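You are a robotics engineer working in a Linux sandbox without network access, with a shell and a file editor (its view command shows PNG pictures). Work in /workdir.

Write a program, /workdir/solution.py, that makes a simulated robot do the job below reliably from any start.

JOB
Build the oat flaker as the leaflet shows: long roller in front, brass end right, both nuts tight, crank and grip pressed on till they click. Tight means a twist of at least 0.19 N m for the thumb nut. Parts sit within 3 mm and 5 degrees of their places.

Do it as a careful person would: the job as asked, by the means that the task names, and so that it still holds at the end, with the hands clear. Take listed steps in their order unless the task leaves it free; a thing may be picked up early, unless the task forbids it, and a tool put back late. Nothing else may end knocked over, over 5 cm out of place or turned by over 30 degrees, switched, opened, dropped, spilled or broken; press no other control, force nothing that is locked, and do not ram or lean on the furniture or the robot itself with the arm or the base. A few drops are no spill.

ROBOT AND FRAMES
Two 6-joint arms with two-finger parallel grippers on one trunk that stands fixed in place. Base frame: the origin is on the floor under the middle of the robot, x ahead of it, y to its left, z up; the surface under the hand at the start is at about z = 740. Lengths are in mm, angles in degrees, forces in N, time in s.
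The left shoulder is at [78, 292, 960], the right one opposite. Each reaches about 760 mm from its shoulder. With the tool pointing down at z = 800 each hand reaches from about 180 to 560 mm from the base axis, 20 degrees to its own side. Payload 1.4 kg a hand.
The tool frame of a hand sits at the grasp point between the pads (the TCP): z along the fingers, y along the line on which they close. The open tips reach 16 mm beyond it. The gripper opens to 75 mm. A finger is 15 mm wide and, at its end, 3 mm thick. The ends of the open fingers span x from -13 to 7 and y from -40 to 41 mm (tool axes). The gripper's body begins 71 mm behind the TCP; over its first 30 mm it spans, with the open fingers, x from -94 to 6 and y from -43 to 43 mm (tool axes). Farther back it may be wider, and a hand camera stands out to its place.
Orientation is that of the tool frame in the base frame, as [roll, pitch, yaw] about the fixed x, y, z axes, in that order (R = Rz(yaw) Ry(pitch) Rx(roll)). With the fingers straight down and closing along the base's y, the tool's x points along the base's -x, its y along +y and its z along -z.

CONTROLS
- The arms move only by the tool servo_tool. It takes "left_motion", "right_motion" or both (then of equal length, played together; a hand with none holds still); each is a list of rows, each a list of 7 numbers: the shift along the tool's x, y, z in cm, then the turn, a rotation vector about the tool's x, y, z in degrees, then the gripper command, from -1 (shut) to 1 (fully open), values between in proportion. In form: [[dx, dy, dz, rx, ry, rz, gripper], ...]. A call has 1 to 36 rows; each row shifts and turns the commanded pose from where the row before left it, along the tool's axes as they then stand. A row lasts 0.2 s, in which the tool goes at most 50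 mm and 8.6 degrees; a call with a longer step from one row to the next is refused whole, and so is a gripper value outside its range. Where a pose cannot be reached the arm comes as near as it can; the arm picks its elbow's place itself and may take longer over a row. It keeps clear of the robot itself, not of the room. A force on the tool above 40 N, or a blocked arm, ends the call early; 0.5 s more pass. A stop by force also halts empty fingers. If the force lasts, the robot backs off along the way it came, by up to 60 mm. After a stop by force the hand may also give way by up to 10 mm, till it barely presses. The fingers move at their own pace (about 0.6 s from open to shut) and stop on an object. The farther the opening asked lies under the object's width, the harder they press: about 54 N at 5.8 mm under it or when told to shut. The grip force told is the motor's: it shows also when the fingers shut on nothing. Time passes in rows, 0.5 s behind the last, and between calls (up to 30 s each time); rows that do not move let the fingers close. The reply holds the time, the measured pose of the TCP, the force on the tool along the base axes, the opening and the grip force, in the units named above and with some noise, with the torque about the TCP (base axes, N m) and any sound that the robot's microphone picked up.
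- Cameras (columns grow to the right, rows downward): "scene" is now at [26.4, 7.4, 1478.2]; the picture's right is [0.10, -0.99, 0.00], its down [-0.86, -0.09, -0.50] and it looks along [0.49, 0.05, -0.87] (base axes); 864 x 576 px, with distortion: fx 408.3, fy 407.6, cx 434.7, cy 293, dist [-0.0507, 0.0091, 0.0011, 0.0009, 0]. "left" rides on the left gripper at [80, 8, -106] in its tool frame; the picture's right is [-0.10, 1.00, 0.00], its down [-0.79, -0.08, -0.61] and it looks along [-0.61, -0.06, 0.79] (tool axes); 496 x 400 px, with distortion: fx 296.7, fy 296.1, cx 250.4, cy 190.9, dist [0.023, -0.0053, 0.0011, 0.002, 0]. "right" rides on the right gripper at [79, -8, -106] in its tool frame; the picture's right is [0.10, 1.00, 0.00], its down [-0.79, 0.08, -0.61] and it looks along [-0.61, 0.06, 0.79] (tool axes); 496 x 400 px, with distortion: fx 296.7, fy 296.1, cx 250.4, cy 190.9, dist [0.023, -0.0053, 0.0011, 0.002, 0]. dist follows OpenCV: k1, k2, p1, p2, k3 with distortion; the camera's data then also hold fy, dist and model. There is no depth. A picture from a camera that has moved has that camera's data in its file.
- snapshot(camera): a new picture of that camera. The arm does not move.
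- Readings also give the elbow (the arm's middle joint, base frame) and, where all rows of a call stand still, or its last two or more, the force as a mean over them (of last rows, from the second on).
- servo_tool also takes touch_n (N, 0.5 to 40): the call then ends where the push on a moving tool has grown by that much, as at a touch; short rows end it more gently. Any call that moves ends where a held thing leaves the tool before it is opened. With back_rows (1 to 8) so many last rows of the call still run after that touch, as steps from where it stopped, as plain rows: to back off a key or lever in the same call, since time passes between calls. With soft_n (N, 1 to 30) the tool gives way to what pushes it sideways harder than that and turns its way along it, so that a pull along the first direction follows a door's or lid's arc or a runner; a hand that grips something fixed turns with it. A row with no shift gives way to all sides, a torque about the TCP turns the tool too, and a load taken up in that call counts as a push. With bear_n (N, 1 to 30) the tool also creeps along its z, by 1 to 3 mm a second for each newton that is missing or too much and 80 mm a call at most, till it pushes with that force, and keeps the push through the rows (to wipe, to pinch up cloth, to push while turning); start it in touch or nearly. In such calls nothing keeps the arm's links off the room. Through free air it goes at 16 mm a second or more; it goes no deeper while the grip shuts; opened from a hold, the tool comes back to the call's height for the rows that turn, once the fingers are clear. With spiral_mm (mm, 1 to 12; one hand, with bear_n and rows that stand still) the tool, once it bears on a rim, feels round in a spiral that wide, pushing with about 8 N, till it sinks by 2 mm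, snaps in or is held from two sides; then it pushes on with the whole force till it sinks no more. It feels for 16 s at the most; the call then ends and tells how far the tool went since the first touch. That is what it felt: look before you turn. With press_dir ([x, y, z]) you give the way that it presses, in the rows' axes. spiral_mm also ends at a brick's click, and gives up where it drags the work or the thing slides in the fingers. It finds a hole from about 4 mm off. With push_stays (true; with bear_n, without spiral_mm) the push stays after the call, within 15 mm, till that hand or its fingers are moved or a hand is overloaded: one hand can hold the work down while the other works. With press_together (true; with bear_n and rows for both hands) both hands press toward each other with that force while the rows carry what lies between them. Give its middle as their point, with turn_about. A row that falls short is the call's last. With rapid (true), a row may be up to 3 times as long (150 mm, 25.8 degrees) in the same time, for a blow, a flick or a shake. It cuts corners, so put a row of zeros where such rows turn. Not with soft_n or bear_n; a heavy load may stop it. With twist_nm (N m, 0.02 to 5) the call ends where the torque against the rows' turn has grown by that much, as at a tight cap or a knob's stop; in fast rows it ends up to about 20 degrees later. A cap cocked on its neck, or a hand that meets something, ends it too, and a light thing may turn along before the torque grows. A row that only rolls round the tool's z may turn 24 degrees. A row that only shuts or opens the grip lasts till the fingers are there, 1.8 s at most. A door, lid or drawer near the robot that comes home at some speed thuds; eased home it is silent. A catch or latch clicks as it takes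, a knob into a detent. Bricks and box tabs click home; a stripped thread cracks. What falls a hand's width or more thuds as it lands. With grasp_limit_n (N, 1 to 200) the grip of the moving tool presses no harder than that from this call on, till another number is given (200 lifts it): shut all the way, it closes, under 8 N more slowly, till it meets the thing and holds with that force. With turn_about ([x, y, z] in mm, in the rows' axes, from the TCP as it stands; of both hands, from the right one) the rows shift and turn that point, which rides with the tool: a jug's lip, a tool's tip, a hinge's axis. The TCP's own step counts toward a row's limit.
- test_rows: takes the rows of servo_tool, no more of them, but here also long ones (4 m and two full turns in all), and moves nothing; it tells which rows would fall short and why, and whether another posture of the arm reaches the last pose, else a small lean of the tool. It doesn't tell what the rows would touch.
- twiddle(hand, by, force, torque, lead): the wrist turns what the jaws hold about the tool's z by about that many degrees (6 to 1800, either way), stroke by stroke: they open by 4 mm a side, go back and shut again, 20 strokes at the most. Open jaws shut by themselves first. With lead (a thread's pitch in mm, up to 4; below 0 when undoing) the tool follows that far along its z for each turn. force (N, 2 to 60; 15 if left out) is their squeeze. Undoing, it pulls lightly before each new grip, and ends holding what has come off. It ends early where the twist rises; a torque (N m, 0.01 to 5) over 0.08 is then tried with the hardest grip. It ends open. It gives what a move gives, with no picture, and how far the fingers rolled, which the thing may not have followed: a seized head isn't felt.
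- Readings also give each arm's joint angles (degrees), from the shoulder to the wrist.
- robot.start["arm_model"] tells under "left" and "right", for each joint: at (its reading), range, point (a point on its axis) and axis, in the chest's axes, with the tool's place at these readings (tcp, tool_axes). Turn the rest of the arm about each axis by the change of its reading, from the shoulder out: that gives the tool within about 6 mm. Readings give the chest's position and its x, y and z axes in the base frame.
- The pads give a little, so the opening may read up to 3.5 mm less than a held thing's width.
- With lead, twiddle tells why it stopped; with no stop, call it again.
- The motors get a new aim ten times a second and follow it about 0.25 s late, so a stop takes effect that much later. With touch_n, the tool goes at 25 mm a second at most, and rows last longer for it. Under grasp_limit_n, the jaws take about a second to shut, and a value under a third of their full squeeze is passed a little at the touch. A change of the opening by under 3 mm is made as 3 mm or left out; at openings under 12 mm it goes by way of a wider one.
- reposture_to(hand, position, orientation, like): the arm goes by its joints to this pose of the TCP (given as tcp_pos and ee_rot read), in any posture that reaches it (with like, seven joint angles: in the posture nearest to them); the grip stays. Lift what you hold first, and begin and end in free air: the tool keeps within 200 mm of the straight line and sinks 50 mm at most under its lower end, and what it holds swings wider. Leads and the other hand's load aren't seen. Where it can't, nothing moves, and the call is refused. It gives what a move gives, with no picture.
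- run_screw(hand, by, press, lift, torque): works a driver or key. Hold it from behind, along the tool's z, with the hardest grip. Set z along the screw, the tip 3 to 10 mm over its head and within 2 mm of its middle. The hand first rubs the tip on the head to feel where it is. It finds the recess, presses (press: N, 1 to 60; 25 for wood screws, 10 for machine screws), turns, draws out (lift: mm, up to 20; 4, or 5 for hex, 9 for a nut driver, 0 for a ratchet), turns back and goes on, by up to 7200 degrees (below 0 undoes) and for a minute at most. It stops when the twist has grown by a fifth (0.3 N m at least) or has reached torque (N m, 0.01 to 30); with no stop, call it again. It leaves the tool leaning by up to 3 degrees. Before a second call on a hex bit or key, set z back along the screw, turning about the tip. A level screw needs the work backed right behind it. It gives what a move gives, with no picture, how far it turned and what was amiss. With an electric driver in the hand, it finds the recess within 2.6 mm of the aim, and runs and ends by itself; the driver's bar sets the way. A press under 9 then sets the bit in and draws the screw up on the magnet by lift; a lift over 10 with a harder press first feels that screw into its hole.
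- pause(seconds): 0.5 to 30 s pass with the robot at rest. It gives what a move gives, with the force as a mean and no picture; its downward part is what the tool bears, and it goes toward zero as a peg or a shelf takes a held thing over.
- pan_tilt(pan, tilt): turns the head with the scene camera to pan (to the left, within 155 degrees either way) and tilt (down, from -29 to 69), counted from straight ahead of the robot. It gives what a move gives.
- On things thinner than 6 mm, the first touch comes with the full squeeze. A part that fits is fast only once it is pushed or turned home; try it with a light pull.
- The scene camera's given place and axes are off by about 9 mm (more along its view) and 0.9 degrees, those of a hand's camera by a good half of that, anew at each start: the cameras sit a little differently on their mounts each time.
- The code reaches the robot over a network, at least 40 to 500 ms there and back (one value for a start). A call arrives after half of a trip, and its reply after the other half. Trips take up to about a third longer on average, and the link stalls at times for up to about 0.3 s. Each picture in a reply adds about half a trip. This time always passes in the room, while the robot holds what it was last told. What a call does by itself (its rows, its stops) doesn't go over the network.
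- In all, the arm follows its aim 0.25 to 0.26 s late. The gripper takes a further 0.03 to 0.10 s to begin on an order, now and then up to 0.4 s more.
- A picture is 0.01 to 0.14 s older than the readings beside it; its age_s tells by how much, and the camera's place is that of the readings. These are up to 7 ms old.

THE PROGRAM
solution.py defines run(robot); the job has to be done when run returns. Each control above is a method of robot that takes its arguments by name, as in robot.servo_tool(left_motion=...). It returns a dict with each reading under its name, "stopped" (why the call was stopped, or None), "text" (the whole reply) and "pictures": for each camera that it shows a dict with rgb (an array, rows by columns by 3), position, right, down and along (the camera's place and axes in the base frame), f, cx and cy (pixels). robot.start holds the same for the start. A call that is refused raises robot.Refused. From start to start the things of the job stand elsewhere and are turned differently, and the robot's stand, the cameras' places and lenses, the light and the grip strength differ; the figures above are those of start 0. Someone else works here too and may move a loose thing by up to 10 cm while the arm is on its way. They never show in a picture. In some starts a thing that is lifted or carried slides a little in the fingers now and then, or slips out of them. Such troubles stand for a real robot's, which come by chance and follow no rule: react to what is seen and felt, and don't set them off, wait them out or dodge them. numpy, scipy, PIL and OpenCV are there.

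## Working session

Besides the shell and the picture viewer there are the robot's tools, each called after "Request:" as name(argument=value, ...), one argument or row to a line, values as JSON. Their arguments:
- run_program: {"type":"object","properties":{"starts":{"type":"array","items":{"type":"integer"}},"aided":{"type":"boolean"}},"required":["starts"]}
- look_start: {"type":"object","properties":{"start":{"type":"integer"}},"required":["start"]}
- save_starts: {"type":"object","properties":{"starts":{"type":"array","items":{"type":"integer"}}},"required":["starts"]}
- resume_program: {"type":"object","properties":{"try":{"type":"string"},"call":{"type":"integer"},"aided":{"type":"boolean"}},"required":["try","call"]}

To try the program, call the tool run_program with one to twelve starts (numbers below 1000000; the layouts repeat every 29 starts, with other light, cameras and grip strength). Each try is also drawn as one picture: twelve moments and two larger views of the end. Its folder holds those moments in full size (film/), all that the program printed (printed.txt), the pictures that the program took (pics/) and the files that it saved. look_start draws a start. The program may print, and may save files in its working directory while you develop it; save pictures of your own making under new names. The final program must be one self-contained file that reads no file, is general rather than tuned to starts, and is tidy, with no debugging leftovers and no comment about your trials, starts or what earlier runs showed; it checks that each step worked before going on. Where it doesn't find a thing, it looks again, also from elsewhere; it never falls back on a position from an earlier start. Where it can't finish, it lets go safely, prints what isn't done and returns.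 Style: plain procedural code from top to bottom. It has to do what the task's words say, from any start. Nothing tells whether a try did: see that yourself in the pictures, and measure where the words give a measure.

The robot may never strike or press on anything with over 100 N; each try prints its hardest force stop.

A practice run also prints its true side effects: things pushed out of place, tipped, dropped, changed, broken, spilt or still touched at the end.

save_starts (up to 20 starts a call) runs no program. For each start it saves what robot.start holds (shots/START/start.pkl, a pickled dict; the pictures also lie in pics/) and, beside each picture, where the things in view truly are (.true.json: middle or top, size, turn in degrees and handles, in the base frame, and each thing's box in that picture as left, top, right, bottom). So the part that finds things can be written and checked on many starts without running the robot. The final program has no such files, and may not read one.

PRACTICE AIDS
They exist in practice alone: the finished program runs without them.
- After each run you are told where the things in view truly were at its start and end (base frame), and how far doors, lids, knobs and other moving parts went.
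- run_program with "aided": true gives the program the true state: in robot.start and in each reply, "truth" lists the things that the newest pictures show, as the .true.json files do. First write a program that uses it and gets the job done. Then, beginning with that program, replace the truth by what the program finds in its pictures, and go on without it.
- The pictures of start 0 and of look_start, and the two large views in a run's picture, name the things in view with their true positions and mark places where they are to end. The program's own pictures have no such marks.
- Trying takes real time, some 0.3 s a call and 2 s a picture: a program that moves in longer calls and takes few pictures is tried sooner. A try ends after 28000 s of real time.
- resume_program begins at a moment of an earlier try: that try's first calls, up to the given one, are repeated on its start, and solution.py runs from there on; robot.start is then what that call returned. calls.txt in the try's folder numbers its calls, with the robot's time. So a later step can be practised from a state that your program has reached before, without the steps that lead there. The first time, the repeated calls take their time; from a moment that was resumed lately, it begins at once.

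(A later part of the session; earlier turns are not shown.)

View /tmp/m0.png

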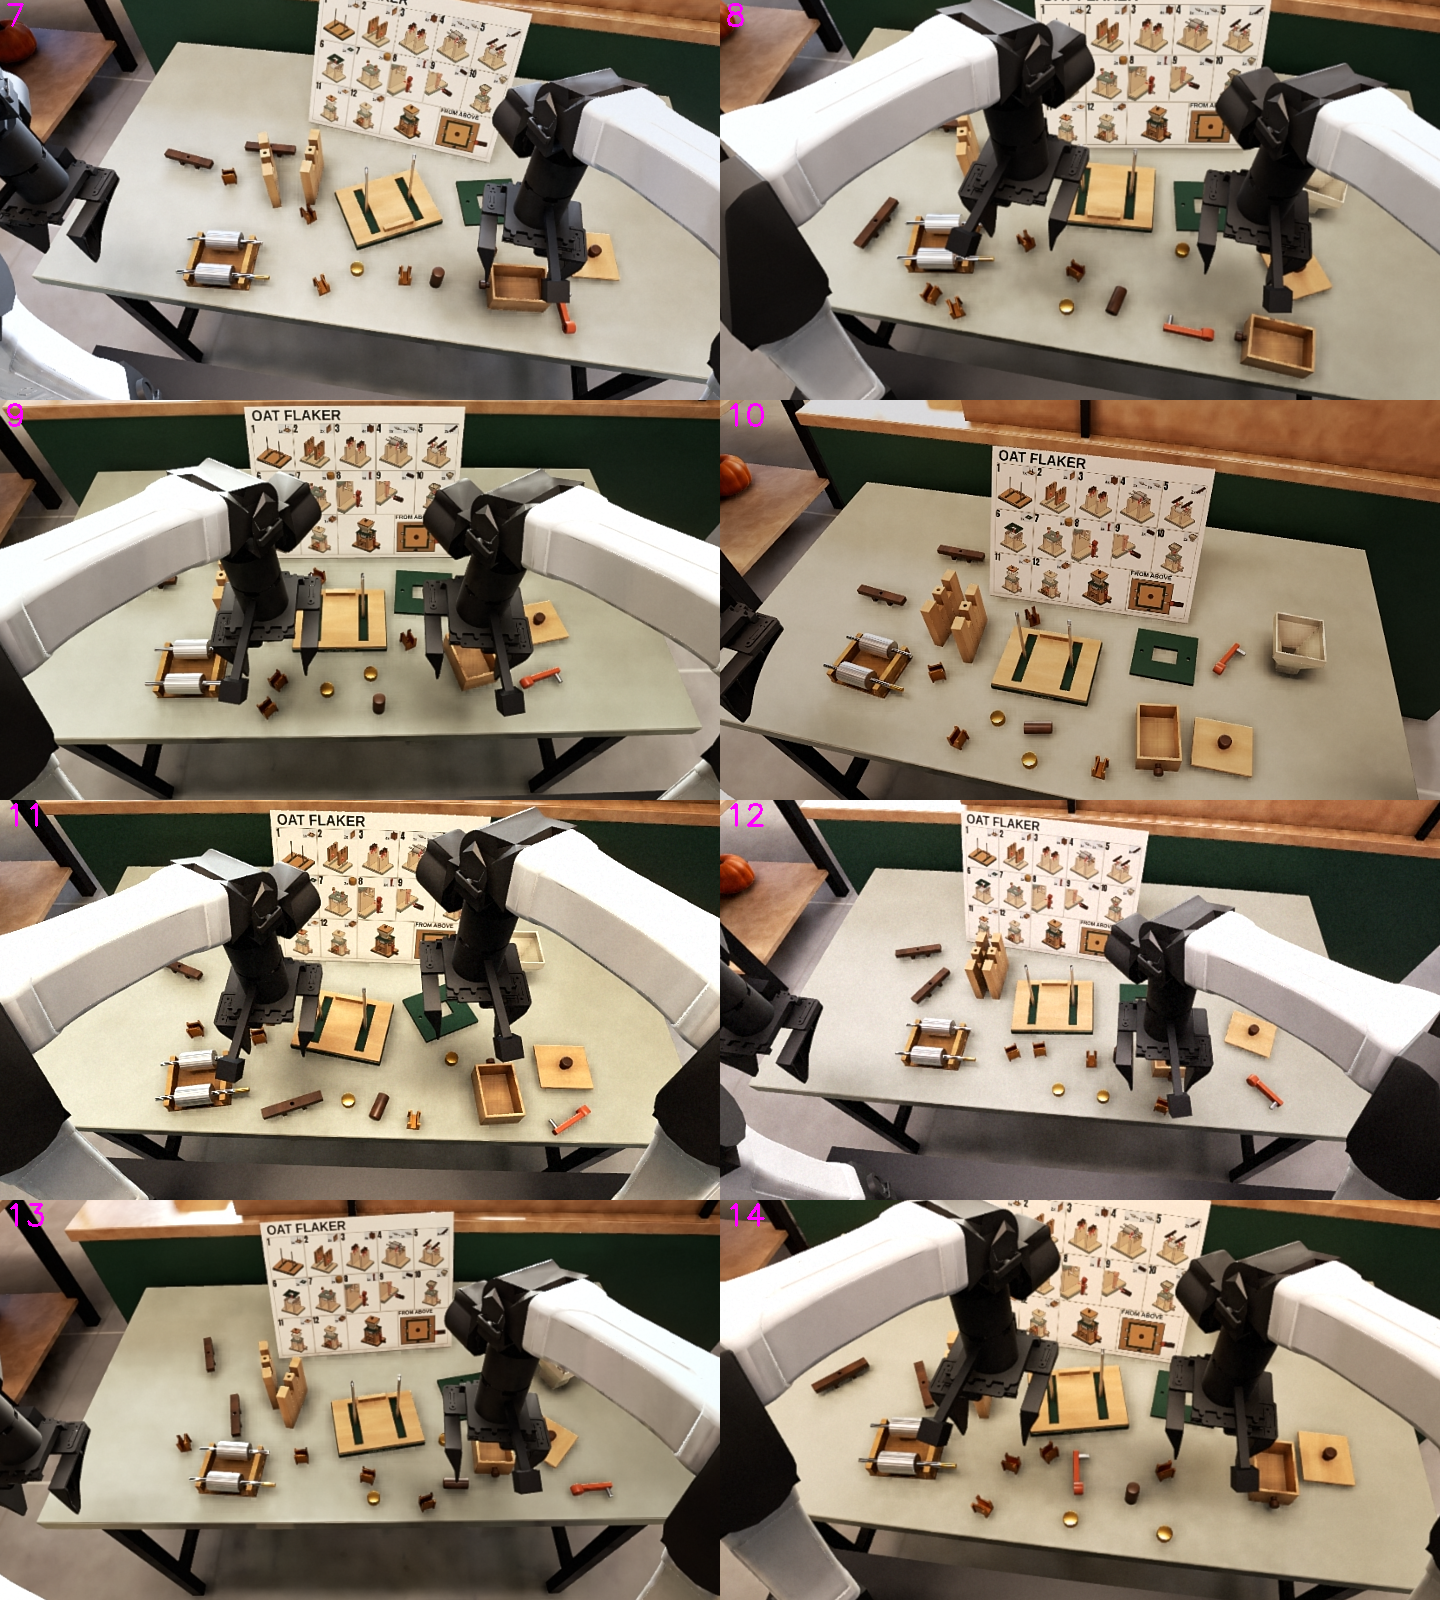

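View /tmp/m1.png

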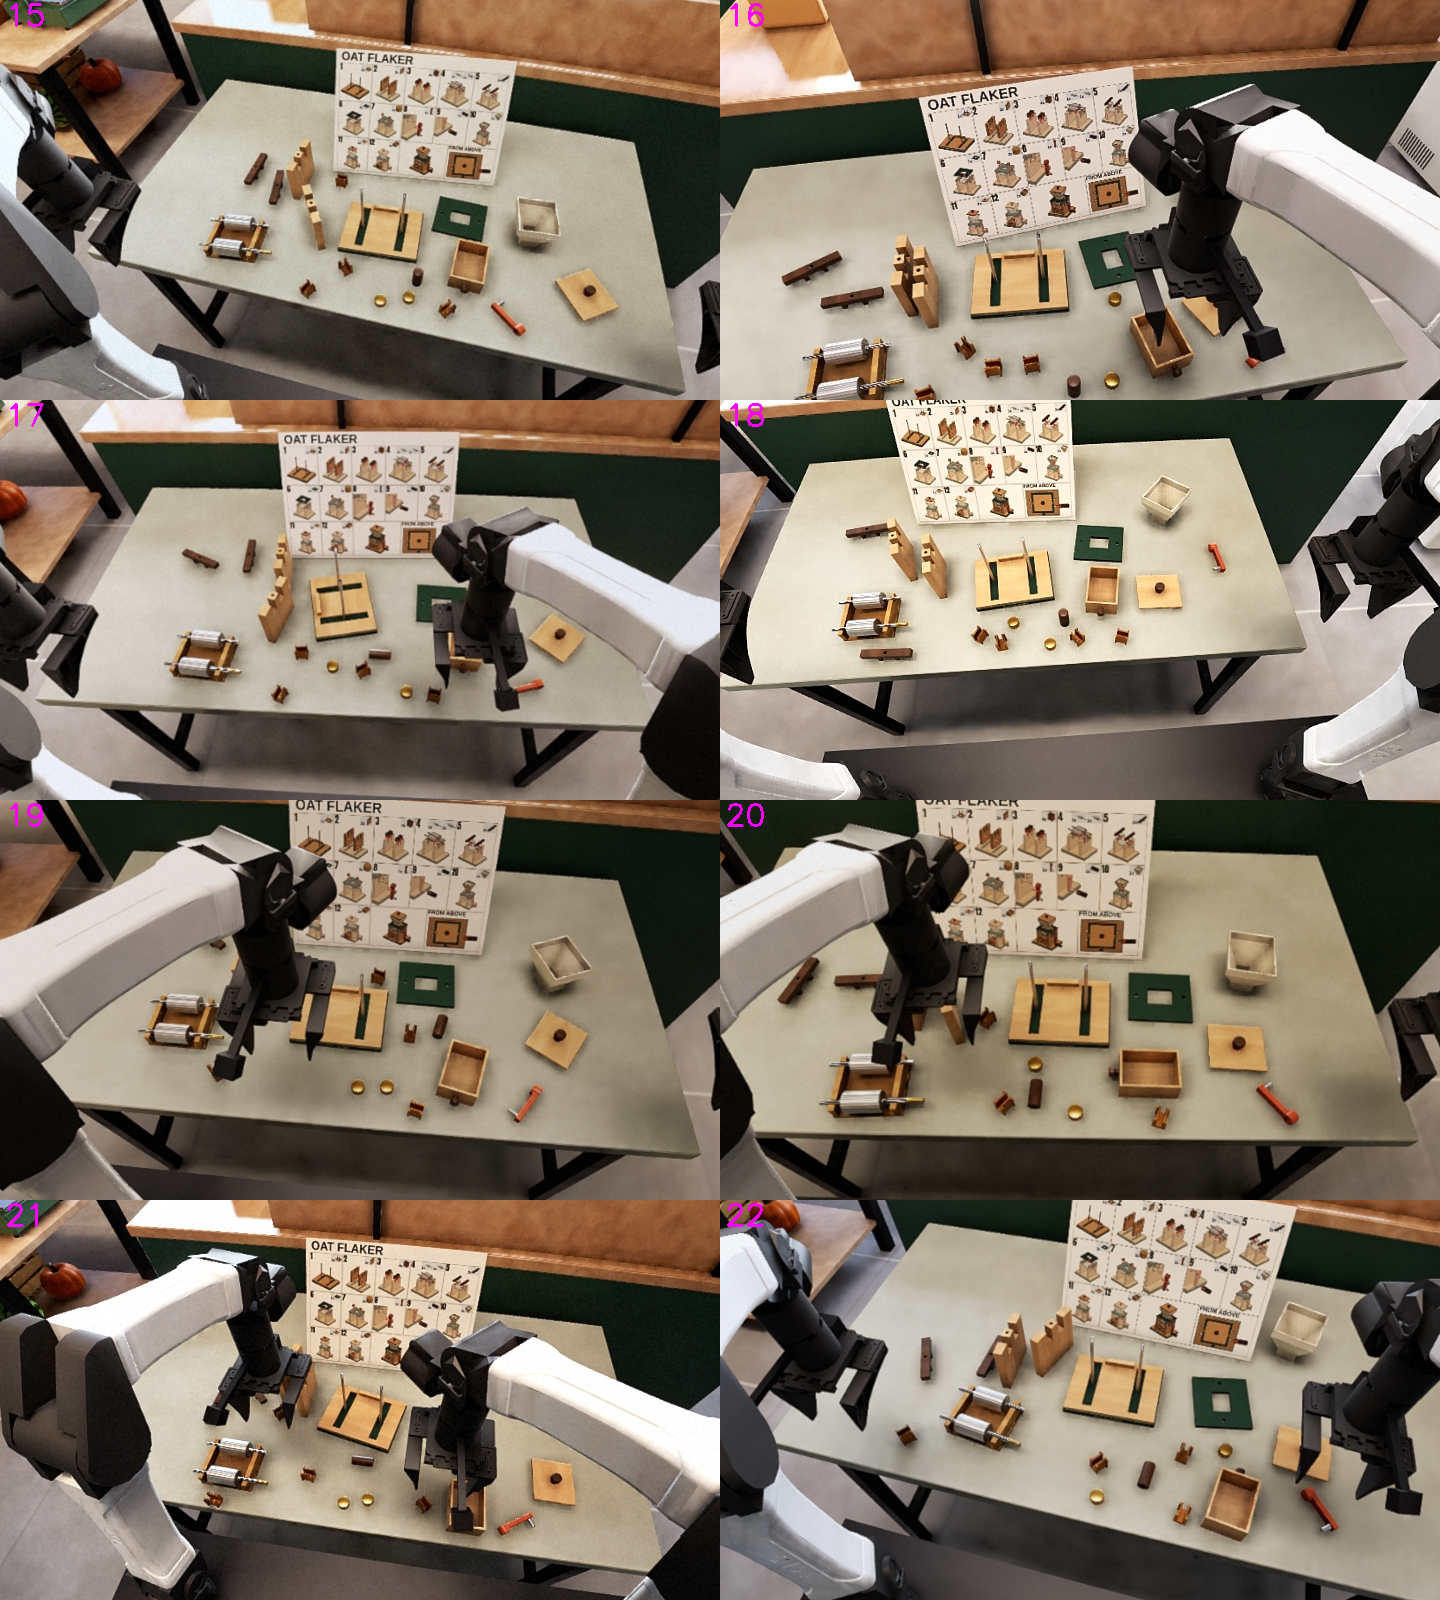

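View /tmp/m2.png

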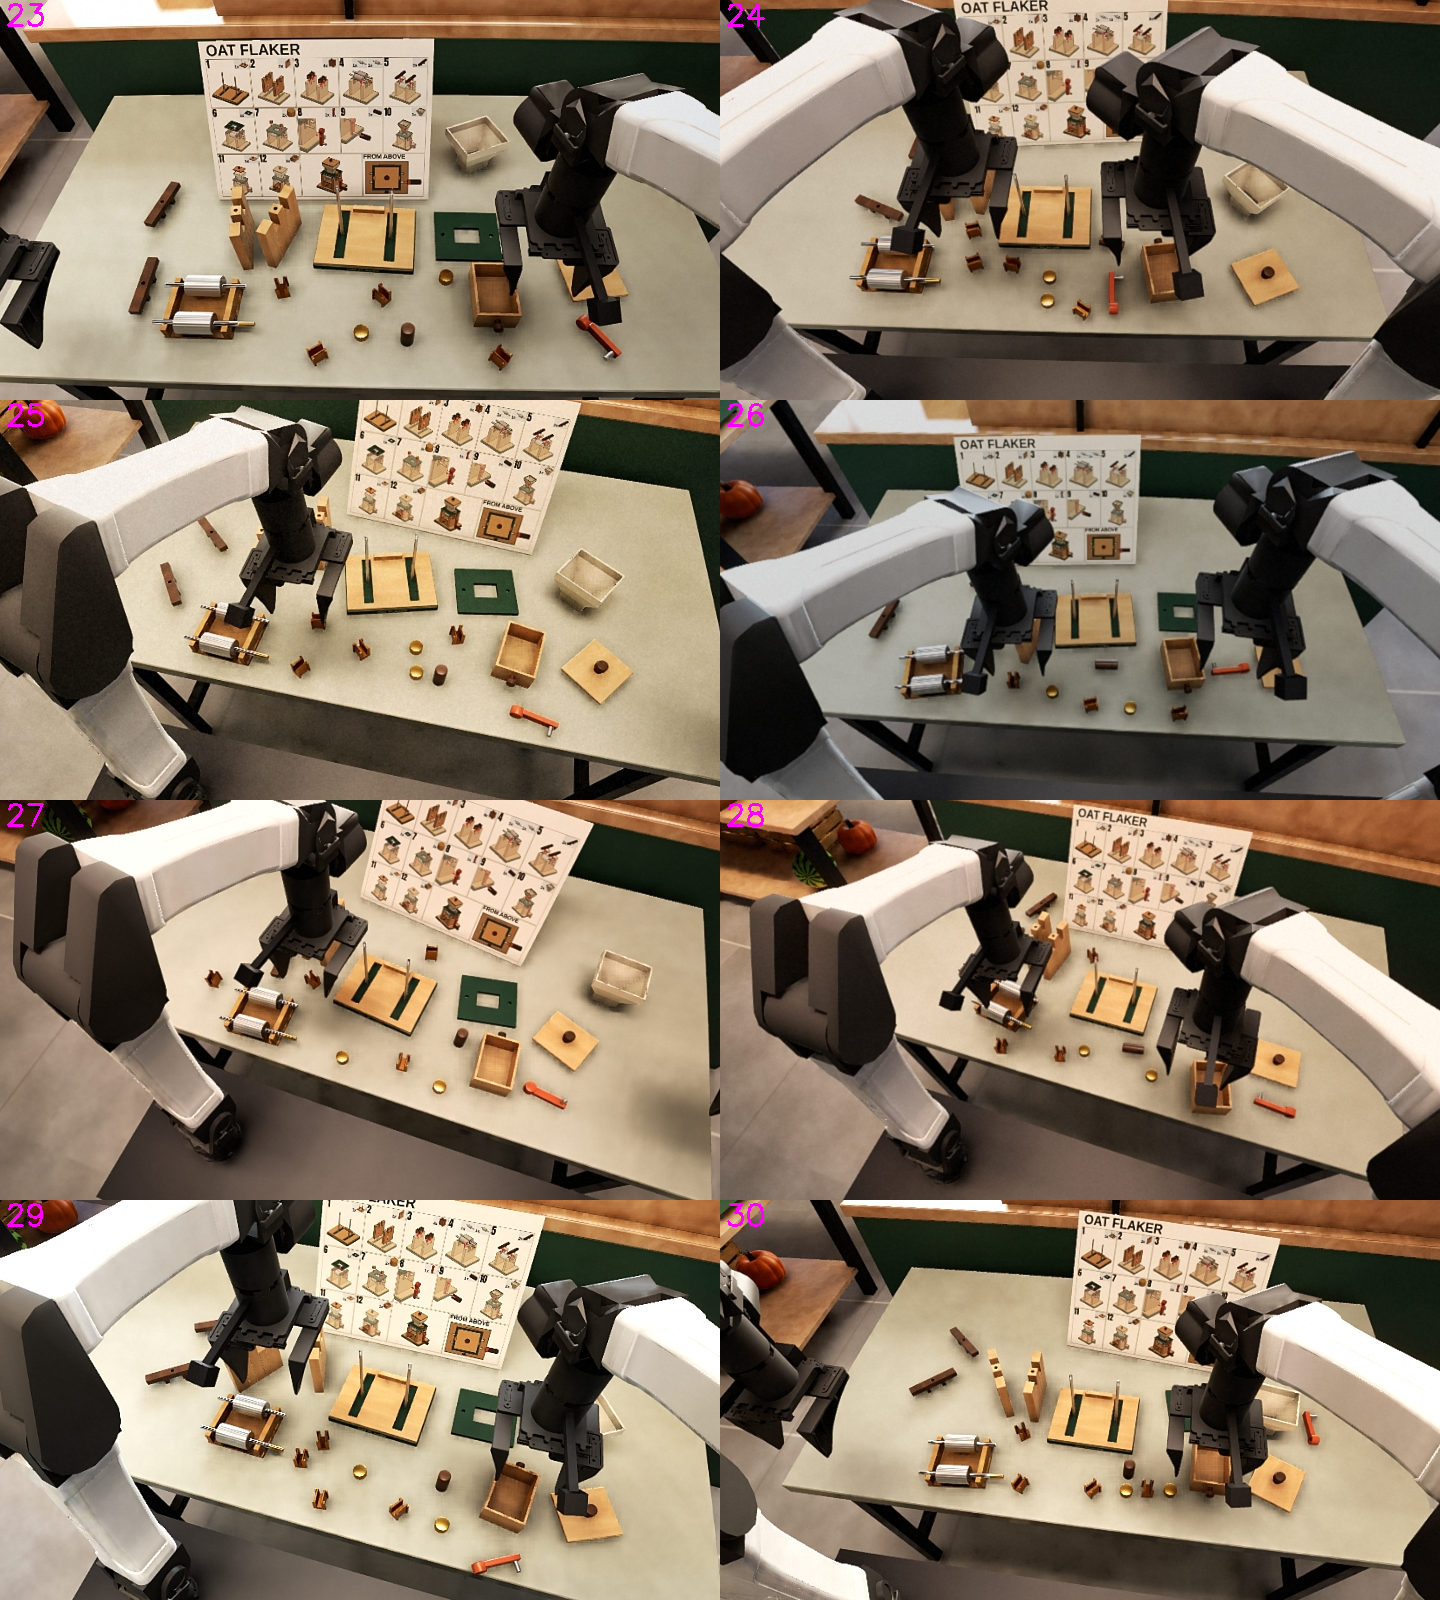

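```bash
cd /workdir
python3 - <<'E'
import pickle,numpy as np,json
for s in range(32):
    d=pickle.load(open('shots/%d/start.pkl'%s,'rb'))
    t=json.load(open('shots/%d/pics/000_scene.true.json'%s))['things']
    b=[x for x in t if x['name']=='flaker base']
    print(s,d['left_tcp_pos'],d['left_ee_rot'],d['right_tcp_pos'],d['right_ee_rot'],d['chest position'],d['head pan, tilt'] if 'head pan, tilt' in d else '', (b[0]['centre'],b[0]['yaw'],b[0]['foot_top_z']) if b else None)
print(d.keys())
E
```

```text
0 [283.4, 176.7, 1028.3] [-179.8, 0.0, -180.0] [316.0, -105.4, 961.8] [179.7, 0.0, -179.9] [-0.0, 0.1, 959.9] [5.8, 60.3] ([518.0, 130.0, 815.0], -93.0, [740.0, 890.0])
1 [264.9, 460.4, 960.4] [179.4, 0.1, -179.9] [313.1, -116.5, 961.4] [-179.9, 0.2, -179.8] [0.2, -0.2, 960.0] [-4.5, 56.1] ([527.0, 81.0, 815.0], -92.0, [740.0, 890.0])
2 [342.0, 197.1, 961.2] [179.8, 0.0, 179.9] [308.6, -129.0, 984.4] [180.0, 0.4, -179.9] [0.2, -0.0, 959.8] [-3.5, 56.4] ([560.0, 26.0, 815.0], -101.0, [740.0, 890.0])
3 [265.0, 459.1, 962.0] [179.2, -0.1, -179.9] [302.3, -138.3, 1000.8] [-179.9, -0.4, -179.8] [-0.1, 0.1, 960.0] [-4.7, 58.3] ([568.0, 21.0, 815.0], 1.0, [740.0, 890.0])
4 [265.9, 461.6, 960.4] [179.3, 0.2, -179.9] [303.5, -137.7, 961.8] [179.8, 0.0, -179.8] [0.1, 0.2, 960.1] [-10.2, 48.7] ([525.0, 0.0, 815.0], -90.0, [740.0, 890.0])
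5 [257.4, 470.7, 962.1] [179.2, 0.1, -179.9] [299.5, -147.5, 962.9] [179.7, 0.1, -179.9] [-0.0, 0.1, 960.1] [1.1, 60.1] ([445.0, 99.0, 815.0], 102.0, [740.0, 890.0])
6 [244.5, 486.1, 961.6] [179.3, -0.3, -179.9] [309.8, -121.7, 961.8] [179.8, -0.1, -179.8] [-0.0, 0.2, 959.8] [15.4, 51.7] ([527.0, 138.0, 815.0], -89.0, [740.0, 890.0])
7 [259.1, 468.5, 961.4] [179.1, 0.0, -179.9] [308.7, -127.5, 963.4] [179.3, 0.3, -179.9] [0.1, 0.0, 960.2] [8.6, 57.6] ([545.0, 57.0, 815.0], 119.0, [740.0, 890.0])
8 [296.5, 152.1, 999.8] [-179.7, 0.1, 179.8] [311.3, -118.5, 962.7] [179.8, 0.0, -179.9] [-0.1, 0.0, 960.0] [9.7, 59.4] ([542.0, 84.0, 815.0], 94.0, [740.0, 890.0])
9 [310.1, 120.6, 962.0] [-179.7, -0.1, 179.8] [300.9, -137.6, 961.6] [-179.9, -0.7, -179.7] [0.1, 0.1, 959.9] [-1.6, 57.7] ([525.0, 50.0, 815.0], -90.0, [740.0, 890.0])
10 [221.9, 501.6, 1012.6] [179.2, -0.1, -179.8] [293.6, -415.8, 960.4] [-179.2, 0.2, 179.9] [0.1, 0.1, 960.2] [11.8, 50.6] ([525.0, 200.0, 815.0], -90.0, [740.0, 890.0])
11 [299.9, 146.6, 961.8] [-179.8, -0.1, 179.9] [312.8, -116.4, 997.8] [179.8, 0.0, -179.9] [-0.2, 0.1, 959.9] [2.3, 60.3] ([465.0, 74.0, 815.0], -101.0, [740.0, 890.0])
12 [243.5, 483.0, 961.2] [179.3, 0.0, -179.7] [268.1, -55.8, 962.1] [179.8, 0.5, -179.9] [0.2, -0.1, 960.0] [4.7, 58.9] ([539.0, 134.0, 815.0], -85.0, [740.0, 890.0])
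13 [272.4, 453.8, 959.8] [179.1, 0.0, -179.9] [299.6, -147.1, 992.4] [179.5, 0.1, -179.9] [0.1, -0.0, 960.1] [-0.2, 55.4] ([563.0, -9.0, 815.0], -80.0, [740.0, 890.0])
14 [297.2, 153.7, 991.3] [179.9, 0.3, 179.9] [315.3, -110.2, 961.6] [-179.9, 0.2, -179.8] [-0.0, -0.0, 960.0] [7.3, 58.8] ([522.0, 93.0, 815.0], -77.0, [740.0, 890.0])
15 [227.1, 497.5, 1018.4] [179.3, 0.0, -179.8] [288.8, -420.4, 960.5] [-179.4, -0.1, 179.9] [-0.1, -0.0, 960.1] [13.6, 54.4] ([559.0, 139.0, 815.0], -87.0, [740.0, 890.0])
16 [278.4, 444.9, 961.2] [179.3, 0.2, -179.8] [280.7, -182.1, 1020.5] [-179.9, 0.2, -179.9] [0.1, 0.1, 960.0] [-10.1, 48.9] ([564.0, 18.0, 815.0], -94.0, [740.0, 890.0])
17 [245.5, 477.1, 1022.8] [179.2, 0.1, -179.9] [310.8, -122.2, 963.0] [180.0, 0.4, -179.8] [0.2, -0.0, 960.0] [2.4, 55.6] ([613.0, 113.0, 815.0], 12.0, [740.0, 890.0])
18 [234.5, 498.5, 1024.3] [179.1, 0.1, -179.9] [285.1, -426.5, 995.6] [-179.3, -0.1, 180.0] [0.0, 0.2, 959.9] [-4.2, 61.7] ([561.0, 149.0, 815.0], -84.0, [740.0, 890.0])
19 [300.2, 149.4, 993.9] [179.8, 0.3, 179.9] [276.0, -441.8, 992.7] [-179.2, 0.2, 179.8] [0.1, 0.0, 959.9] [5.4, 58.9] ([515.0, 113.0, 815.0], -92.0, [740.0, 890.0])
20 [344.4, 191.5, 962.7] [-179.8, -0.1, 179.9] [277.9, -438.5, 959.5] [-179.2, 0.0, 179.8] [-0.1, 0.1, 960.0] [0.1, 57.9] ([528.0, 51.0, 815.0], -92.0, [740.0, 890.0])
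21 [347.4, 241.9, 961.1] [179.5, 0.1, -180.0] [265.8, -64.7, 961.7] [-179.9, 0.2, -179.9] [-0.0, 0.0, 959.9] [8.3, 57.7] ([514.0, 108.0, 815.0], -102.0, [740.0, 890.0])
22 [270.7, 453.1, 961.9] [179.3, 0.1, -179.8] [337.9, -205.7, 962.8] [-179.8, 0.3, -179.9] [0.1, 0.0, 960.2] [14.2, 57.7] ([569.0, 122.0, 815.0], -88.0, [740.0, 890.0])
23 [264.9, 464.7, 961.0] [179.4, -0.2, -179.8] [345.0, -188.3, 961.9] [-179.5, -0.6, -179.9] [-0.0, -0.1, 959.9] [2.1, 53.6] ([569.0, 48.0, 815.0], -93.0, [740.0, 890.0])
24 [290.1, 164.2, 1014.5] [-179.6, 0.0, 179.9] [262.9, -71.0, 1007.1] [179.7, -0.1, -179.8] [0.0, 0.0, 960.2] [0.9, 60.5] ([475.0, 100.0, 815.0], -90.0, [740.0, 890.0])
25 [333.8, 208.6, 961.7] [-179.8, -0.2, 179.8] [270.2, -448.9, 1007.2] [-179.1, 0.0, 179.8] [0.1, -0.0, 959.9] [11.6, 60.8] ([565.0, 113.0, 815.0], -74.0, [740.0, 890.0])
26 [303.4, 136.6, 961.7] [-179.7, -0.2, 179.7] [287.6, -169.9, 1026.6] [-179.9, 0.1, -179.7] [0.2, 0.0, 960.2] [3.6, 57.3] ([544.0, 30.0, 815.0], -85.0, [740.0, 890.0])
27 [311.2, 245.0, 961.8] [179.5, 0.3, 180.0] [303.8, -388.2, 958.6] [-179.5, -0.1, 179.8] [-0.1, 0.0, 960.0] [18.4, 62.6] ([459.0, 164.0, 815.0], -98.0, [740.0, 890.0])
28 [316.7, 287.3, 961.8] [-179.5, 0.3, 179.9] [271.2, -33.0, 985.1] [180.0, 0.2, -179.7] [0.0, -0.0, 960.0] [17.3, 59.4] ([525.0, 150.0, 815.0], -90.0, [740.0, 890.0])
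29 [341.1, 246.1, 1006.8] [-179.7, -0.1, 179.9] [313.6, -111.9, 961.7] [179.7, 0.0, -179.8] [-0.1, 0.2, 960.0] [16.5, 59.1] ([518.0, 130.0, 815.0], -93.0, [740.0, 890.0])
30 [265.7, 460.7, 999.6] [179.4, 0.1, -179.9] [316.4, -106.5, 961.7] [180.0, 0.2, -179.7] [-0.0, 0.0, 959.9] [7.7, 56.6] ([527.0, 81.0, 815.0], -92.0, [740.0, 890.0])
31 [339.0, 200.7, 962.0] [-179.7, -0.1, 179.9] [316.2, -105.5, 961.9] [179.6, 0.1, -179.9] [0.1, 0.1, 960.2] [-5.1, 57.4] ([560.0, 26.0, 815.0], -101.0, [740.0, 890.0])
dict_keys(['stopped', 'text', 'time_s', 'left_tcp_pos', 'left_ee_rot', 'left_ft_force', 'left_torque', 'left_grip_width', 'left_gripper_force', 'left_joint angles', 'left_elbow', 'right_tcp_pos', 'right_ee_rot', 'right_ft_force', 'right_torque', 'right_grip_width', 'right_gripper_force', 'right_joint angles', 'right_elbow', 'chest position', 'chest axes', 'head pan, tilt', 'pictures', 'arm_model'])
```

```bash
mkdir -p /workdir/dev && cd /workdir/dev; cat > lib0.py <<'E'
import numpy as np, cv2, pickle, time
from scipy.spatial.transform import Rotation as Rot

def T_(R=None,p=None):
    T=np.eye(4)
    if R is not None: T[:3,:3]=R
    if p is not None: T[:3,3]=p
    return T
def rv(v): return Rot.from_rotvec(np.radians(v)).as_matrix()
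def Rz(a): return rv([0,0,a])
def Ry(a): return rv([0,a,0])
def Rx(a): return rv([a,0,0])
DOWN=np.diag([-1.,1,-1])
def pose(r,h): return T_(Rot.from_euler('xyz',r[h+'_ee_rot'],degrees=True).as_matrix(),r[h+'_tcp_pos'])
def rows_to(A,B,g,mm=45,deg=8):
    w=Rot.from_matrix(A[:3,:3].T@B[:3,:3]).as_rotvec(degrees=True)
    d=B[:3,3]-A[:3,3]
    n=max(1,int(np.ceil(max(np.linalg.norm(d)/mm,np.linalg.norm(w)/deg))))
    R=A[:3,:3].copy(); rows=[]
    for i in range(n):
        rows.append([*(R.T@d/n/10),*(w/n),g]); R=R@rv(w/n)
    return [[float(x) for x in r] for r in rows]
def err(A,B):
    return np.round(A[:3,3]-B[:3,3],1),np.round(Rot.from_matrix(A[:3,:3]@B[:3,:3].T).as_rotvec(degrees=True),2)
E
cat > e1.py <<'E'
def run(robot):
    r=robot.start
    print([x for x in dir(robot) if not x.startswith('_')])
    h='right'
    cmd=pose(r,h)
    def go(B,g=1,show=False):
        nonlocal cmd,r
        rows=rows_to(cmd,B,g)
        t=time.time()
        r=robot.servo_tool(**{h+'_motion':rows}); cmd=B
        print(len(rows),'t',r['time_s'],round(time.time()-t,2),err(pose(r,h),B),r['stopped'],r[h+'_ft_force'],list(r['pictures']),r[h+'_joint angles'])
        if show: print(r['text'])
    go(T_(DOWN,[350,-200,1000]),show=True)
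    go(T_(DOWN,[350,-200,1000]))
    go(T_(DOWN,[350,-200,1000]))
    go(T_(DOWN,[350,-200,1005]))
    go(T_(DOWN,[350,-200,1000]))
    print(robot.test_rows(right_motion=[[-90,0,0,0,0,0,1]])['text'])
    go(T_(Ry(-25)@DOWN,[550,100,1020]))
    s=robot.snapshot(camera='right'); print(s['text'], list(s))
    go(T_(Ry(-35)@DOWN,[640,130,1000]))
    robot.snapshot(camera='right')
    robot.snapshot(camera='scene')
E
cat lib0.py e1.py > ../solution.py
```

```text
(no output)
```

Request:
run_program(
  starts=[18],
  aided=true,
)

```text
start 18: the program ran to its end; ended at 10 s after 11 calls; force stops 0; side effects: none; picture: runs/003_start18/film.png
truly, at the start (base frame, mm): flaker base middle [561.0, 149.0, 815.0], turned -84.0 degrees; flaker cheek middle [582.0, 324.0, 792.0], turned -81.0 degrees; bearing keeper middle [384.0, 417.0, 752.0], turned -3.0 degrees; bronze bearing middle [389.0, -91.0, 755.0], turned -109.0 degrees; bronze bearing middle [394.0, 170.0, 755.0], turned -172.0 degrees; flaker cheek middle [639.0, 409.0, 792.0], turned -75.0 degrees; bearing keeper middle [745.0, 534.0, 752.0], turned 7.0 degrees; bronze bearing middle [394.0, 5.0, 755.0], turned 40.0 degrees; bronze bearing middle [416.0, 217.0, 755.0], turned 150.0 degrees; long roller middle [448.0, 461.0, 768.0], turned -179.0 degrees; short roller middle [518.0, 475.0, 768.0], turned -179.0 degrees; flaker deck middle [662.0, -63.0, 744.0], turned -98.0 degrees; flaker hopper middle [737.0, -235.0, 784.0], turned 140.0 degrees; flaker hopper lid middle [503.0, -189.0, 757.0], turned -92.0 degrees; flake box middle [499.0, -58.0, 762.0], turned -99.0 degrees; thumb nut middle [445.0, 146.0, 748.0], turned -102.0 degrees
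truly, at the end (base frame, mm): flaker base middle [561.0, 149.0, 815.0], turned -84.0 degrees; flaker cheek middle [582.0, 324.0, 792.0], turned -81.0 degrees; bearing keeper middle [384.0, 417.0, 752.0], turned -3.0 degrees; bronze bearing middle [389.0, -91.0, 755.0], turned -109.0 degrees; bronze bearing middle [394.0, 170.0, 755.0], turned -172.0 degrees; flaker cheek middle [639.0, 409.0, 792.0], turned -75.0 degrees; bearing keeper middle [745.0, 534.0, 752.0], turned 7.0 degrees; bronze bearing middle [394.0, 5.0, 755.0], turned 40.0 degrees; bronze bearing middle [416.0, 217.0, 755.0], turned 150.0 degrees; long roller middle [448.0, 461.0, 768.0], turned -179.0 degrees; short roller middle [518.0, 475.0, 768.0], turned -179.0 degrees; flaker deck middle [662.0, -63.0, 744.0], turned -98.0 degrees; flaker hopper middle [737.0, -235.0, 784.0], turned 140.0 degrees; flaker hopper lid middle [503.0, -189.0, 757.0], turned -92.0 degrees; flake box middle [499.0, -58.0, 762.0], turned -99.0 degrees; thumb nut middle [445.0, 146.0, 748.0], turned -102.0 degrees
['Refused', 'start']
6 t 1.9 1.31 (array([ 1.3, -0.4,  0. ]), array([-0. , -0.3, -0.1])) None [-4.8, -1.8, -3.3] [] [16.6, 17.2, 0.0, 80.1, 82.4, 90.1, 16.7]
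time_s: 1.9
left_tcp_pos: [234.4, 498.5, 1024.3]
left_ee_rot: [179.1, 0.1, -179.9]
left_ft_force: [0.0, -0.8, -0.1]
left_torque: [-0.02, -0.01, 0.0]
left_grip_width: 75.0
left_gripper_force: 0.1
left_joint angles: [-41.9, 5.1, 0.0, 89.1, 85.1, 90.6, -41.8]
left_elbow: [92.0, 329.1, 1223.0]
right_tcp_pos: [351.3, -200.4, 1000.0]
right_ee_rot: [-180.0, 0.3, 179.9]
right_ft_force: [-4.8, -1.8, -3.3]
right_torque: [-0.01, -0.02, 0.06]
right_grip_width: 75.0
right_gripper_force: 0.0
right_joint angles: [16.6, 17.2, 0.0, 80.1, 82.4, 90.1, 16.7]
right_elbow: [154.1, -272.0, 1212.0]
right joints allow a turn about the tool's z of: [100.0, -140.0]
chest position: [0.0, 0.2, 959.9]
chest axes: [[1.0, 0.0, 0.0], [0.0, 1.0, 0.0], [0.0, 0.0, 1.0]]
head pan, tilt: [-4.2, 61.7]
1 t 2.8 0.63 (array([ 1.3,  0.1, -0.1]), array([-0. , -0.4, -0. ])) None [-2.5, -1.2, -0.7] [] [16.7, 17.2, 0.0, 80.1, 82.3, 90.1, 16.7]
1 t 3.7 0.6 (array([ 1.3,  0.1, -0.1]), array([-0. , -0.4, -0. ])) None [-2.4, -0.3, -2.3] [] [16.7, 17.2, 0.0, 80.1, 82.3, 90.1, 16.7]
1 t 4.6 0.6 (array([ 0. ,  0.2, -0.1]), array([-0.1, -0.1, -0. ])) None [-4.9, -1.1, -3.0] [] [16.8, 17.2, 0.0, 79.0, 83.7, 90.1, 16.7]
1 t 5.5 0.61 (array([0.9, 0.1, 1.8]), array([-0. , -0.2,  0. ])) None [0.4, 0.0, 1.4] [] [16.7, 17.3, 0.0, 79.6, 82.9, 90.1, 16.7]
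right hand would fall short: row 1 (row 1: joint 4 at its end (1 is at the shoulder); short by 847.0 mm and 0.0 degrees; no clear posture reaches the last pose from here)
9 t 7.2 1.08 (array([-113.2, -183.8,  -14.4]), array([ 2.04, 12.79,  0.27])) None [-7.0, -3.9, -6.2] [] [28.6, 38.7, 0.0, 45.7, 83.9, 94.0, 28.4]
taken ['stopped', 'text', 'taken', 'truth', 'pictures']
3 t 8.8 1.03 (array([-137.1, -191.1,  -35.7]), array([ 0.6 , 15.7 , -0.22])) None [-7.3, -5.5, -3.9] [] [28.9, 54.3, 0.0, 27.9, 80.6, 98.8, 27.9]
```

```bash
cd /workdir; ls runs/003_start18 runs/003_start18/*/; cut -c1-600 runs/003_start18/calls.txt
```

```text
runs/003_start18:
calls.txt
film
film.png
pics
printed.txt
solution.py

runs/003_start18/film/:
00_0s.png
01_0s.png
02_6s.png
03_6s.png
04_6s.png
05_6s.png
06_9s.png
07_9s.png
08_9s.png
09_9s.png
10_10s.png
11_10s.png

runs/003_start18/pics/:
000_left.json
000_left.png
000_right.json
000_right.png
000_scene.json
000_scene.png
009_right.json
009_right.png
011_right.json
011_right.png
012_scene.json
012_scene.png
1 1.9 s servo_tool
2 2.8 s servo_tool
3 3.7 s servo_tool
4 4.6 s servo_tool
5 5.5 s servo_tool
6 5.7 s test_rows
7 7.2 s servo_tool
8 7.4 s snapshot
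9 8.8 s servo_tool
10 9.0 s snapshot
11 9.3 s snapshot
```

```bash
cd /workdir/dev; cat >> lib0.py <<'E'

class Arm:
    def __init__(s,model,chest):
        idx=[0,1,3,4,5,6]
        s.q0=np.array(model['at'])[idx]; s.lim=np.array(model['range'])[idx]
        s.pt=np.array(model['point'])[idx]+chest; s.ax=np.array(model['axis'])[idx]
        s.ax/=np.linalg.norm(s.ax,axis=1)[:,None]
        R=np.array(model['tool_axes']).T
        u,_,v=np.linalg.svd(R)
        s.T0=T_(u@v,np.array(model['tcp'])+chest)
    def fk(s,q,full=False):
        T=np.eye(4); P=[];A=[]
        for i in range(6):
            P.append(T[:3,:3]@s.pt[i]+T[:3,3]); A.append(T[:3,:3]@s.ax[i])
            R=cv2.Rodrigues(np.radians(q[i]-s.q0[i])*s.ax[i])[0]
            T=T@T_(R,s.pt[i]-R@s.pt[i])
        return (T@s.T0,np.array(P),np.array(A)) if full else T@s.T0
    def ik(s,B,q=None,margin=2):
        q=np.array([0,30,70,60,90,0.]) if q is None else np.array(q,float)
        for it in range(60):
            T,P,A=s.fk(q,True)
            e=np.r_[B[:3,3]-T[:3,3],200*cv2.Rodrigues(B[:3,:3]@T[:3,:3].T)[0].ravel()]
            if np.linalg.norm(e)<.05: break
            J=np.vstack([np.cross(A,T[:3,3]-P).T,200*A.T])
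            d=np.degrees(np.linalg.solve(J.T@J+100*np.eye(6),J.T@e))
            d*=min(1,20/np.abs(d).max())
            q=np.clip(q+d,s.lim[:,0]+margin,s.lim[:,1]-margin)
        return q,np.linalg.norm(e)
def joints(r,h): return np.array(r[h+'_joint angles'])[[0,1,3,4,5,6]]
E
cat > t.py <<'E'
exec(open('lib0.py').read())
d=pickle.load(open('../shots/18/start.pkl','rb'))
np.set_printoptions(precision=1,suppress=True,linewidth=150)
for h in ['left','right']:
    a=Arm(d['arm_model'][h],np.array([0,0,960.]))
    T,P,A=a.fk([0,0,90,90,90,0],True); print(h);print(T);print(P);print(A)
    T,P,A=a.fk([0,90,0,0,90,0],True); print(P,T[:3,3])
print(a.fk([28.6, 38.7, 45.7, 83.9, 94.0, 28.4]))
print(a.ik(T_(Ry(-25)@DOWN,[550,100,1020])))
for z in [750,800,850,900,950,1000,1050]:
  o=[]
  for tilt in [0,10,20,30,45,60,75,90]:
    ok=[x for x in range(100,900,10) if a.ik(T_(Ry(-tilt)@DOWN,[x,-300,z]))[1]<.5]
    o.append((tilt,min(ok)-60,max(ok)-60) if ok else None)
  print(z,o)
E
python3 t.py
```

```text
left
[[  -1.     0.    -0.   281.1]
 [   0.     1.    -0.   300. ]
 [   0.    -0.    -1.  1043.7]
 [   0.     0.     0.     1. ]]
[[  60.   300.   919.1]
 [  80.   300.   960. ]
 [  80.   300.  1223.9]
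 [ 325.1  300.  1283.9]
 [ 364.5  300.  1210. ]
 [ 325.   300.1 1174.7]]
[[ 0.  0. -1.]
 [ 0.  1.  0.]
 [ 0.  1.  0.]
 [ 0.  1.  0.]
 [ 1. -0. -0.]
 [ 0.  0.  1.]]
[[  60.   300.   919.1]
 [  80.   300.   960. ]
 [ 344.   300.   960. ]
 [ 589.   300.  1020. ]
 [ 663.   300.  1059.5]
 [ 698.3  300.1 1020. ]] [829.3 300.  976. ]
right
[[  -1.     0.     0.   281. ]
 [   0.     1.    -0.  -300.1]
 [  -0.    -0.    -1.  1043.7]
 [   0.     0.     0.     1. ]]
[[  60.  -300.   919.1]
 [  80.  -300.   960. ]
 [  80.  -299.9 1224. ]
 [ 325.  -300.  1284. ]
 [ 364.5 -300.  1210. ]
 [ 325.  -300.  1174.7]]
[[ 0.  0.  1.]
 [ 0.  1.  0.]
 [ 0.  1. -0.]
 [ 0.  1.  0.]
 [-1.  0. -0.]
 [ 0. -0. -1.]]
[[  60.  -300.   919.1]
 [  80.  -300.   960. ]
 [ 344.  -300.   960. ]
 [ 589.  -300.  1020. ]
 [ 663.  -300.  1059.5]
 [ 698.3 -300.  1020. ]] [ 829.3 -300.1  976. ]
[[  -1.    -0.     0.2  436.7]
 [   0.     1.     0.   -84.2]
 [  -0.2    0.    -1.  1005.4]
 [   0.     0.     0.     1. ]]
(array([ 41. ,  66.2,   4. ,  82.7, 106. ,  36.9]), np.float64(97.18538244423068))
750 [(0, 70, 490), (10, 110, 530), (20, 150, 570), (30, 200, 610), (45, 260, 670), (60, 340, 720), (75, 480, 740), (90, 600, 740)]
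800 [(0, 40, 480), (10, 60, 520), (20, 110, 570), (30, 170, 610), (45, 250, 670), (60, 300, 720), (75, 430, 750), (90, 570, 760)]
850 [(0, 40, 470), (10, 40, 510), (20, 40, 560), (30, 70, 600), (45, 190, 660), (60, 290, 720), (75, 350, 750), (90, 540, 770)]
900 [(0, 40, 450), (10, 40, 500), (20, 40, 540), (30, 40, 590), (45, 120, 650), (60, 190, 710), (75, 330, 750), (90, 480, 770)]
950 [(0, 40, 410), (10, 40, 470), (20, 40, 520), (30, 40, 560), (45, 80, 630), (60, 160, 700), (75, 220, 740), (90, 350, 770)]
1000 [(0, 110, 340), (10, 90, 420), (20, 70, 490), (30, 60, 540), (45, 50, 610), (60, 120, 680), (75, 200, 730), (90, 310, 770)]
1050 [None, (10, 170, 340), (20, 120, 440), (30, 90, 500), (45, 60, 580), (60, 50, 650), (75, 160, 710), (90, 230, 750)]
```

```bash
cd /workdir/dev; cat >> lib0.py <<'E'

def camK(c): return np.array([[c['f'],0,c['cx']],[0,c['fy'],c['cy']],[0,0,1.]])
def camT(c):
    u,_,v=np.linalg.svd(np.array([c['right'],c['down'],c['along']]).T)
    return T_(u@v,c['position'])
def rays(c,uv):
    n=cv2.undistortPoints(np.array(uv,float).reshape(-1,1,2),camK(c),np.array(c['dist'],float)).reshape(-1,2)
    return np.c_[n,np.ones(len(n))]@camT(c)[:3,:3].T
def onz(c,uv,z):
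    d=rays(c,uv); p=np.array(c['position'])
    return p+d*((z-p[2])/d[:,2])[:,None]
def proj(c,P):
    T=camT(c); Q=(np.array(P,float).reshape(-1,3)-T[:3,3])@T[:3,:3]
    return cv2.projectPoints(Q,np.zeros(3),np.zeros(3),camK(c),np.array(c['dist'],float))[0].reshape(-1,2)
E
cat > t.py <<'E'
exec(open('lib0.py').read())
np.set_printoptions(precision=1,suppress=True,linewidth=150)
d=pickle.load(open('../shots/10/start.pkl','rb')); c=d['pictures']['scene']
# corners from the montage
b=onz(c,[[990-720+60,595-400+60],[1189-720+60,623-400+60]],740); print(b)
r=rays(c,[[993-720+60,446-400+60],[1215-720+60,469-400+60]]); p=c['position']
w=np.linalg.norm(b[0]-b[1]); print(w)
for z in range(900,1100,20):
    t=p+r*((z-p[2])/r[:,2])[:,None]; print(z,t[0],t[1],np.linalg.norm(t[0]-t[1]))
E
python3 t.py
```

```text
[[700.2 393.  740. ]
 [708.2 -44.1 740. ]]
437.157084616056
900 [1041.5  482.   900. ] [1047.6  -53.2  900. ] 535.2365221437491
920 [1007.5  466.3  920. ] [1013.4  -50.8  920. ] 517.1389220712638
940 [973.6 450.6 940. ] [979.2 -48.4 940. ] 499.0413219987787
960 [939.6 434.9 960. ] [945. -46. 960.] 480.94372192629345
980 [905.6 419.2 980. ] [910.9 -43.7 980. ] 462.84612185380826
1000 [ 871.6  403.4 1000. ] [ 876.7  -41.3 1000. ] 444.7485217813231
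1020 [ 837.7  387.7 1020. ] [ 842.5  -38.9 1020. ] 426.6509217088379
1040 [ 803.7  372.  1040. ] [ 808.3  -36.5 1040. ] 408.55332163635273
1060 [ 769.7  356.3 1060. ] [ 774.2  -34.1 1060. ] 390.45572156386754
1080 [ 735.8  340.6 1080. ] [ 740.   -31.7 1080. ] 372.3581214913824
```

```bash
cd /workdir/dev; cat > e1.py <<'E'
CAM={'left':np.array([80,8,-106.]),'right':np.array([79,-8,-106.])}
def run(robot):
    r=robot.start
    arms={h:Arm(r['arm_model'][h],np.array([0,0,960.])) for h in ('left','right')}
    cmd={h:pose(r,h) for h in arms}
    def go(h,B,g=1):
        nonlocal r
        rows=rows_to(cmd[h],B,g)
        r=robot.servo_tool(**{h+'_motion':rows}); cmd[h]=B
        e=err(pose(r,h),B)
        print(len(rows),'t',r['time_s'],e,r['stopped'],r[h+'_ft_force'],r[h+'_joint angles'])
        if np.linalg.norm(e[0])>15: print(r['text']); cmd[h]=pose(r,h)
    b=np.array([[700.2,393,740],[708.2,-44,740]]); up=np.array([.5,0,.866]); n=np.array([-.866,0,.5])
    for h,tg in (('left',[(.17,.72),(.5,.72),(.17,.42),(.5,.42),(.17,.15),(.5,.15)]),('right',[(.8,.72),(.8,.42),(.8,.15),(.6,.42)])):
        go(h,T_(Ry(-25)@DOWN,[420,300 if h=='left' else -200,1020]))
        for u,v in tg:
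            P=b[0]+(b[1]-b[0])*u+up*310*v
            az=np.degrees(np.arctan2(P[1]-(300 if h=='left' else -300),P[0]-60))
            best=None
            for D in range(130,300,10):
                for tilt in range(20,80,5):
                    R=Rz(az)@Ry(-tilt)@DOWN
                    d=R@Ry(-24)@np.array([0,0,1.])
                    p=P-d*D-R@CAM[h]
                    tips=[p+R@np.array([0,s*42,16]) for s in (-1,1)]
                    if min((t-b[0])@n for t in tips)<25 or p[2]<(925 if 100<p[1]<400 and p[0]<620 else 820): continue
                    if arms[h].ik(T_(R,p),margin=5)[1]<.5: best=T_(R,p);break
                if best is not None: break
            print(h,u,v,D,tilt,best[:3,3] if best is not None else None)
            if best is None: continue
            go(h,best); robot.snapshot(camera=h)
        go(h,T_(Rz(0)@Ry(-25)@DOWN,[450,300 if h=='left' else -200,1020]))
        go(h,T_(DOWN,[300,450 if h=='left' else -450,970]))
E
cat lib0.py e1.py > ../solution.py
```

```text
(no output)
```

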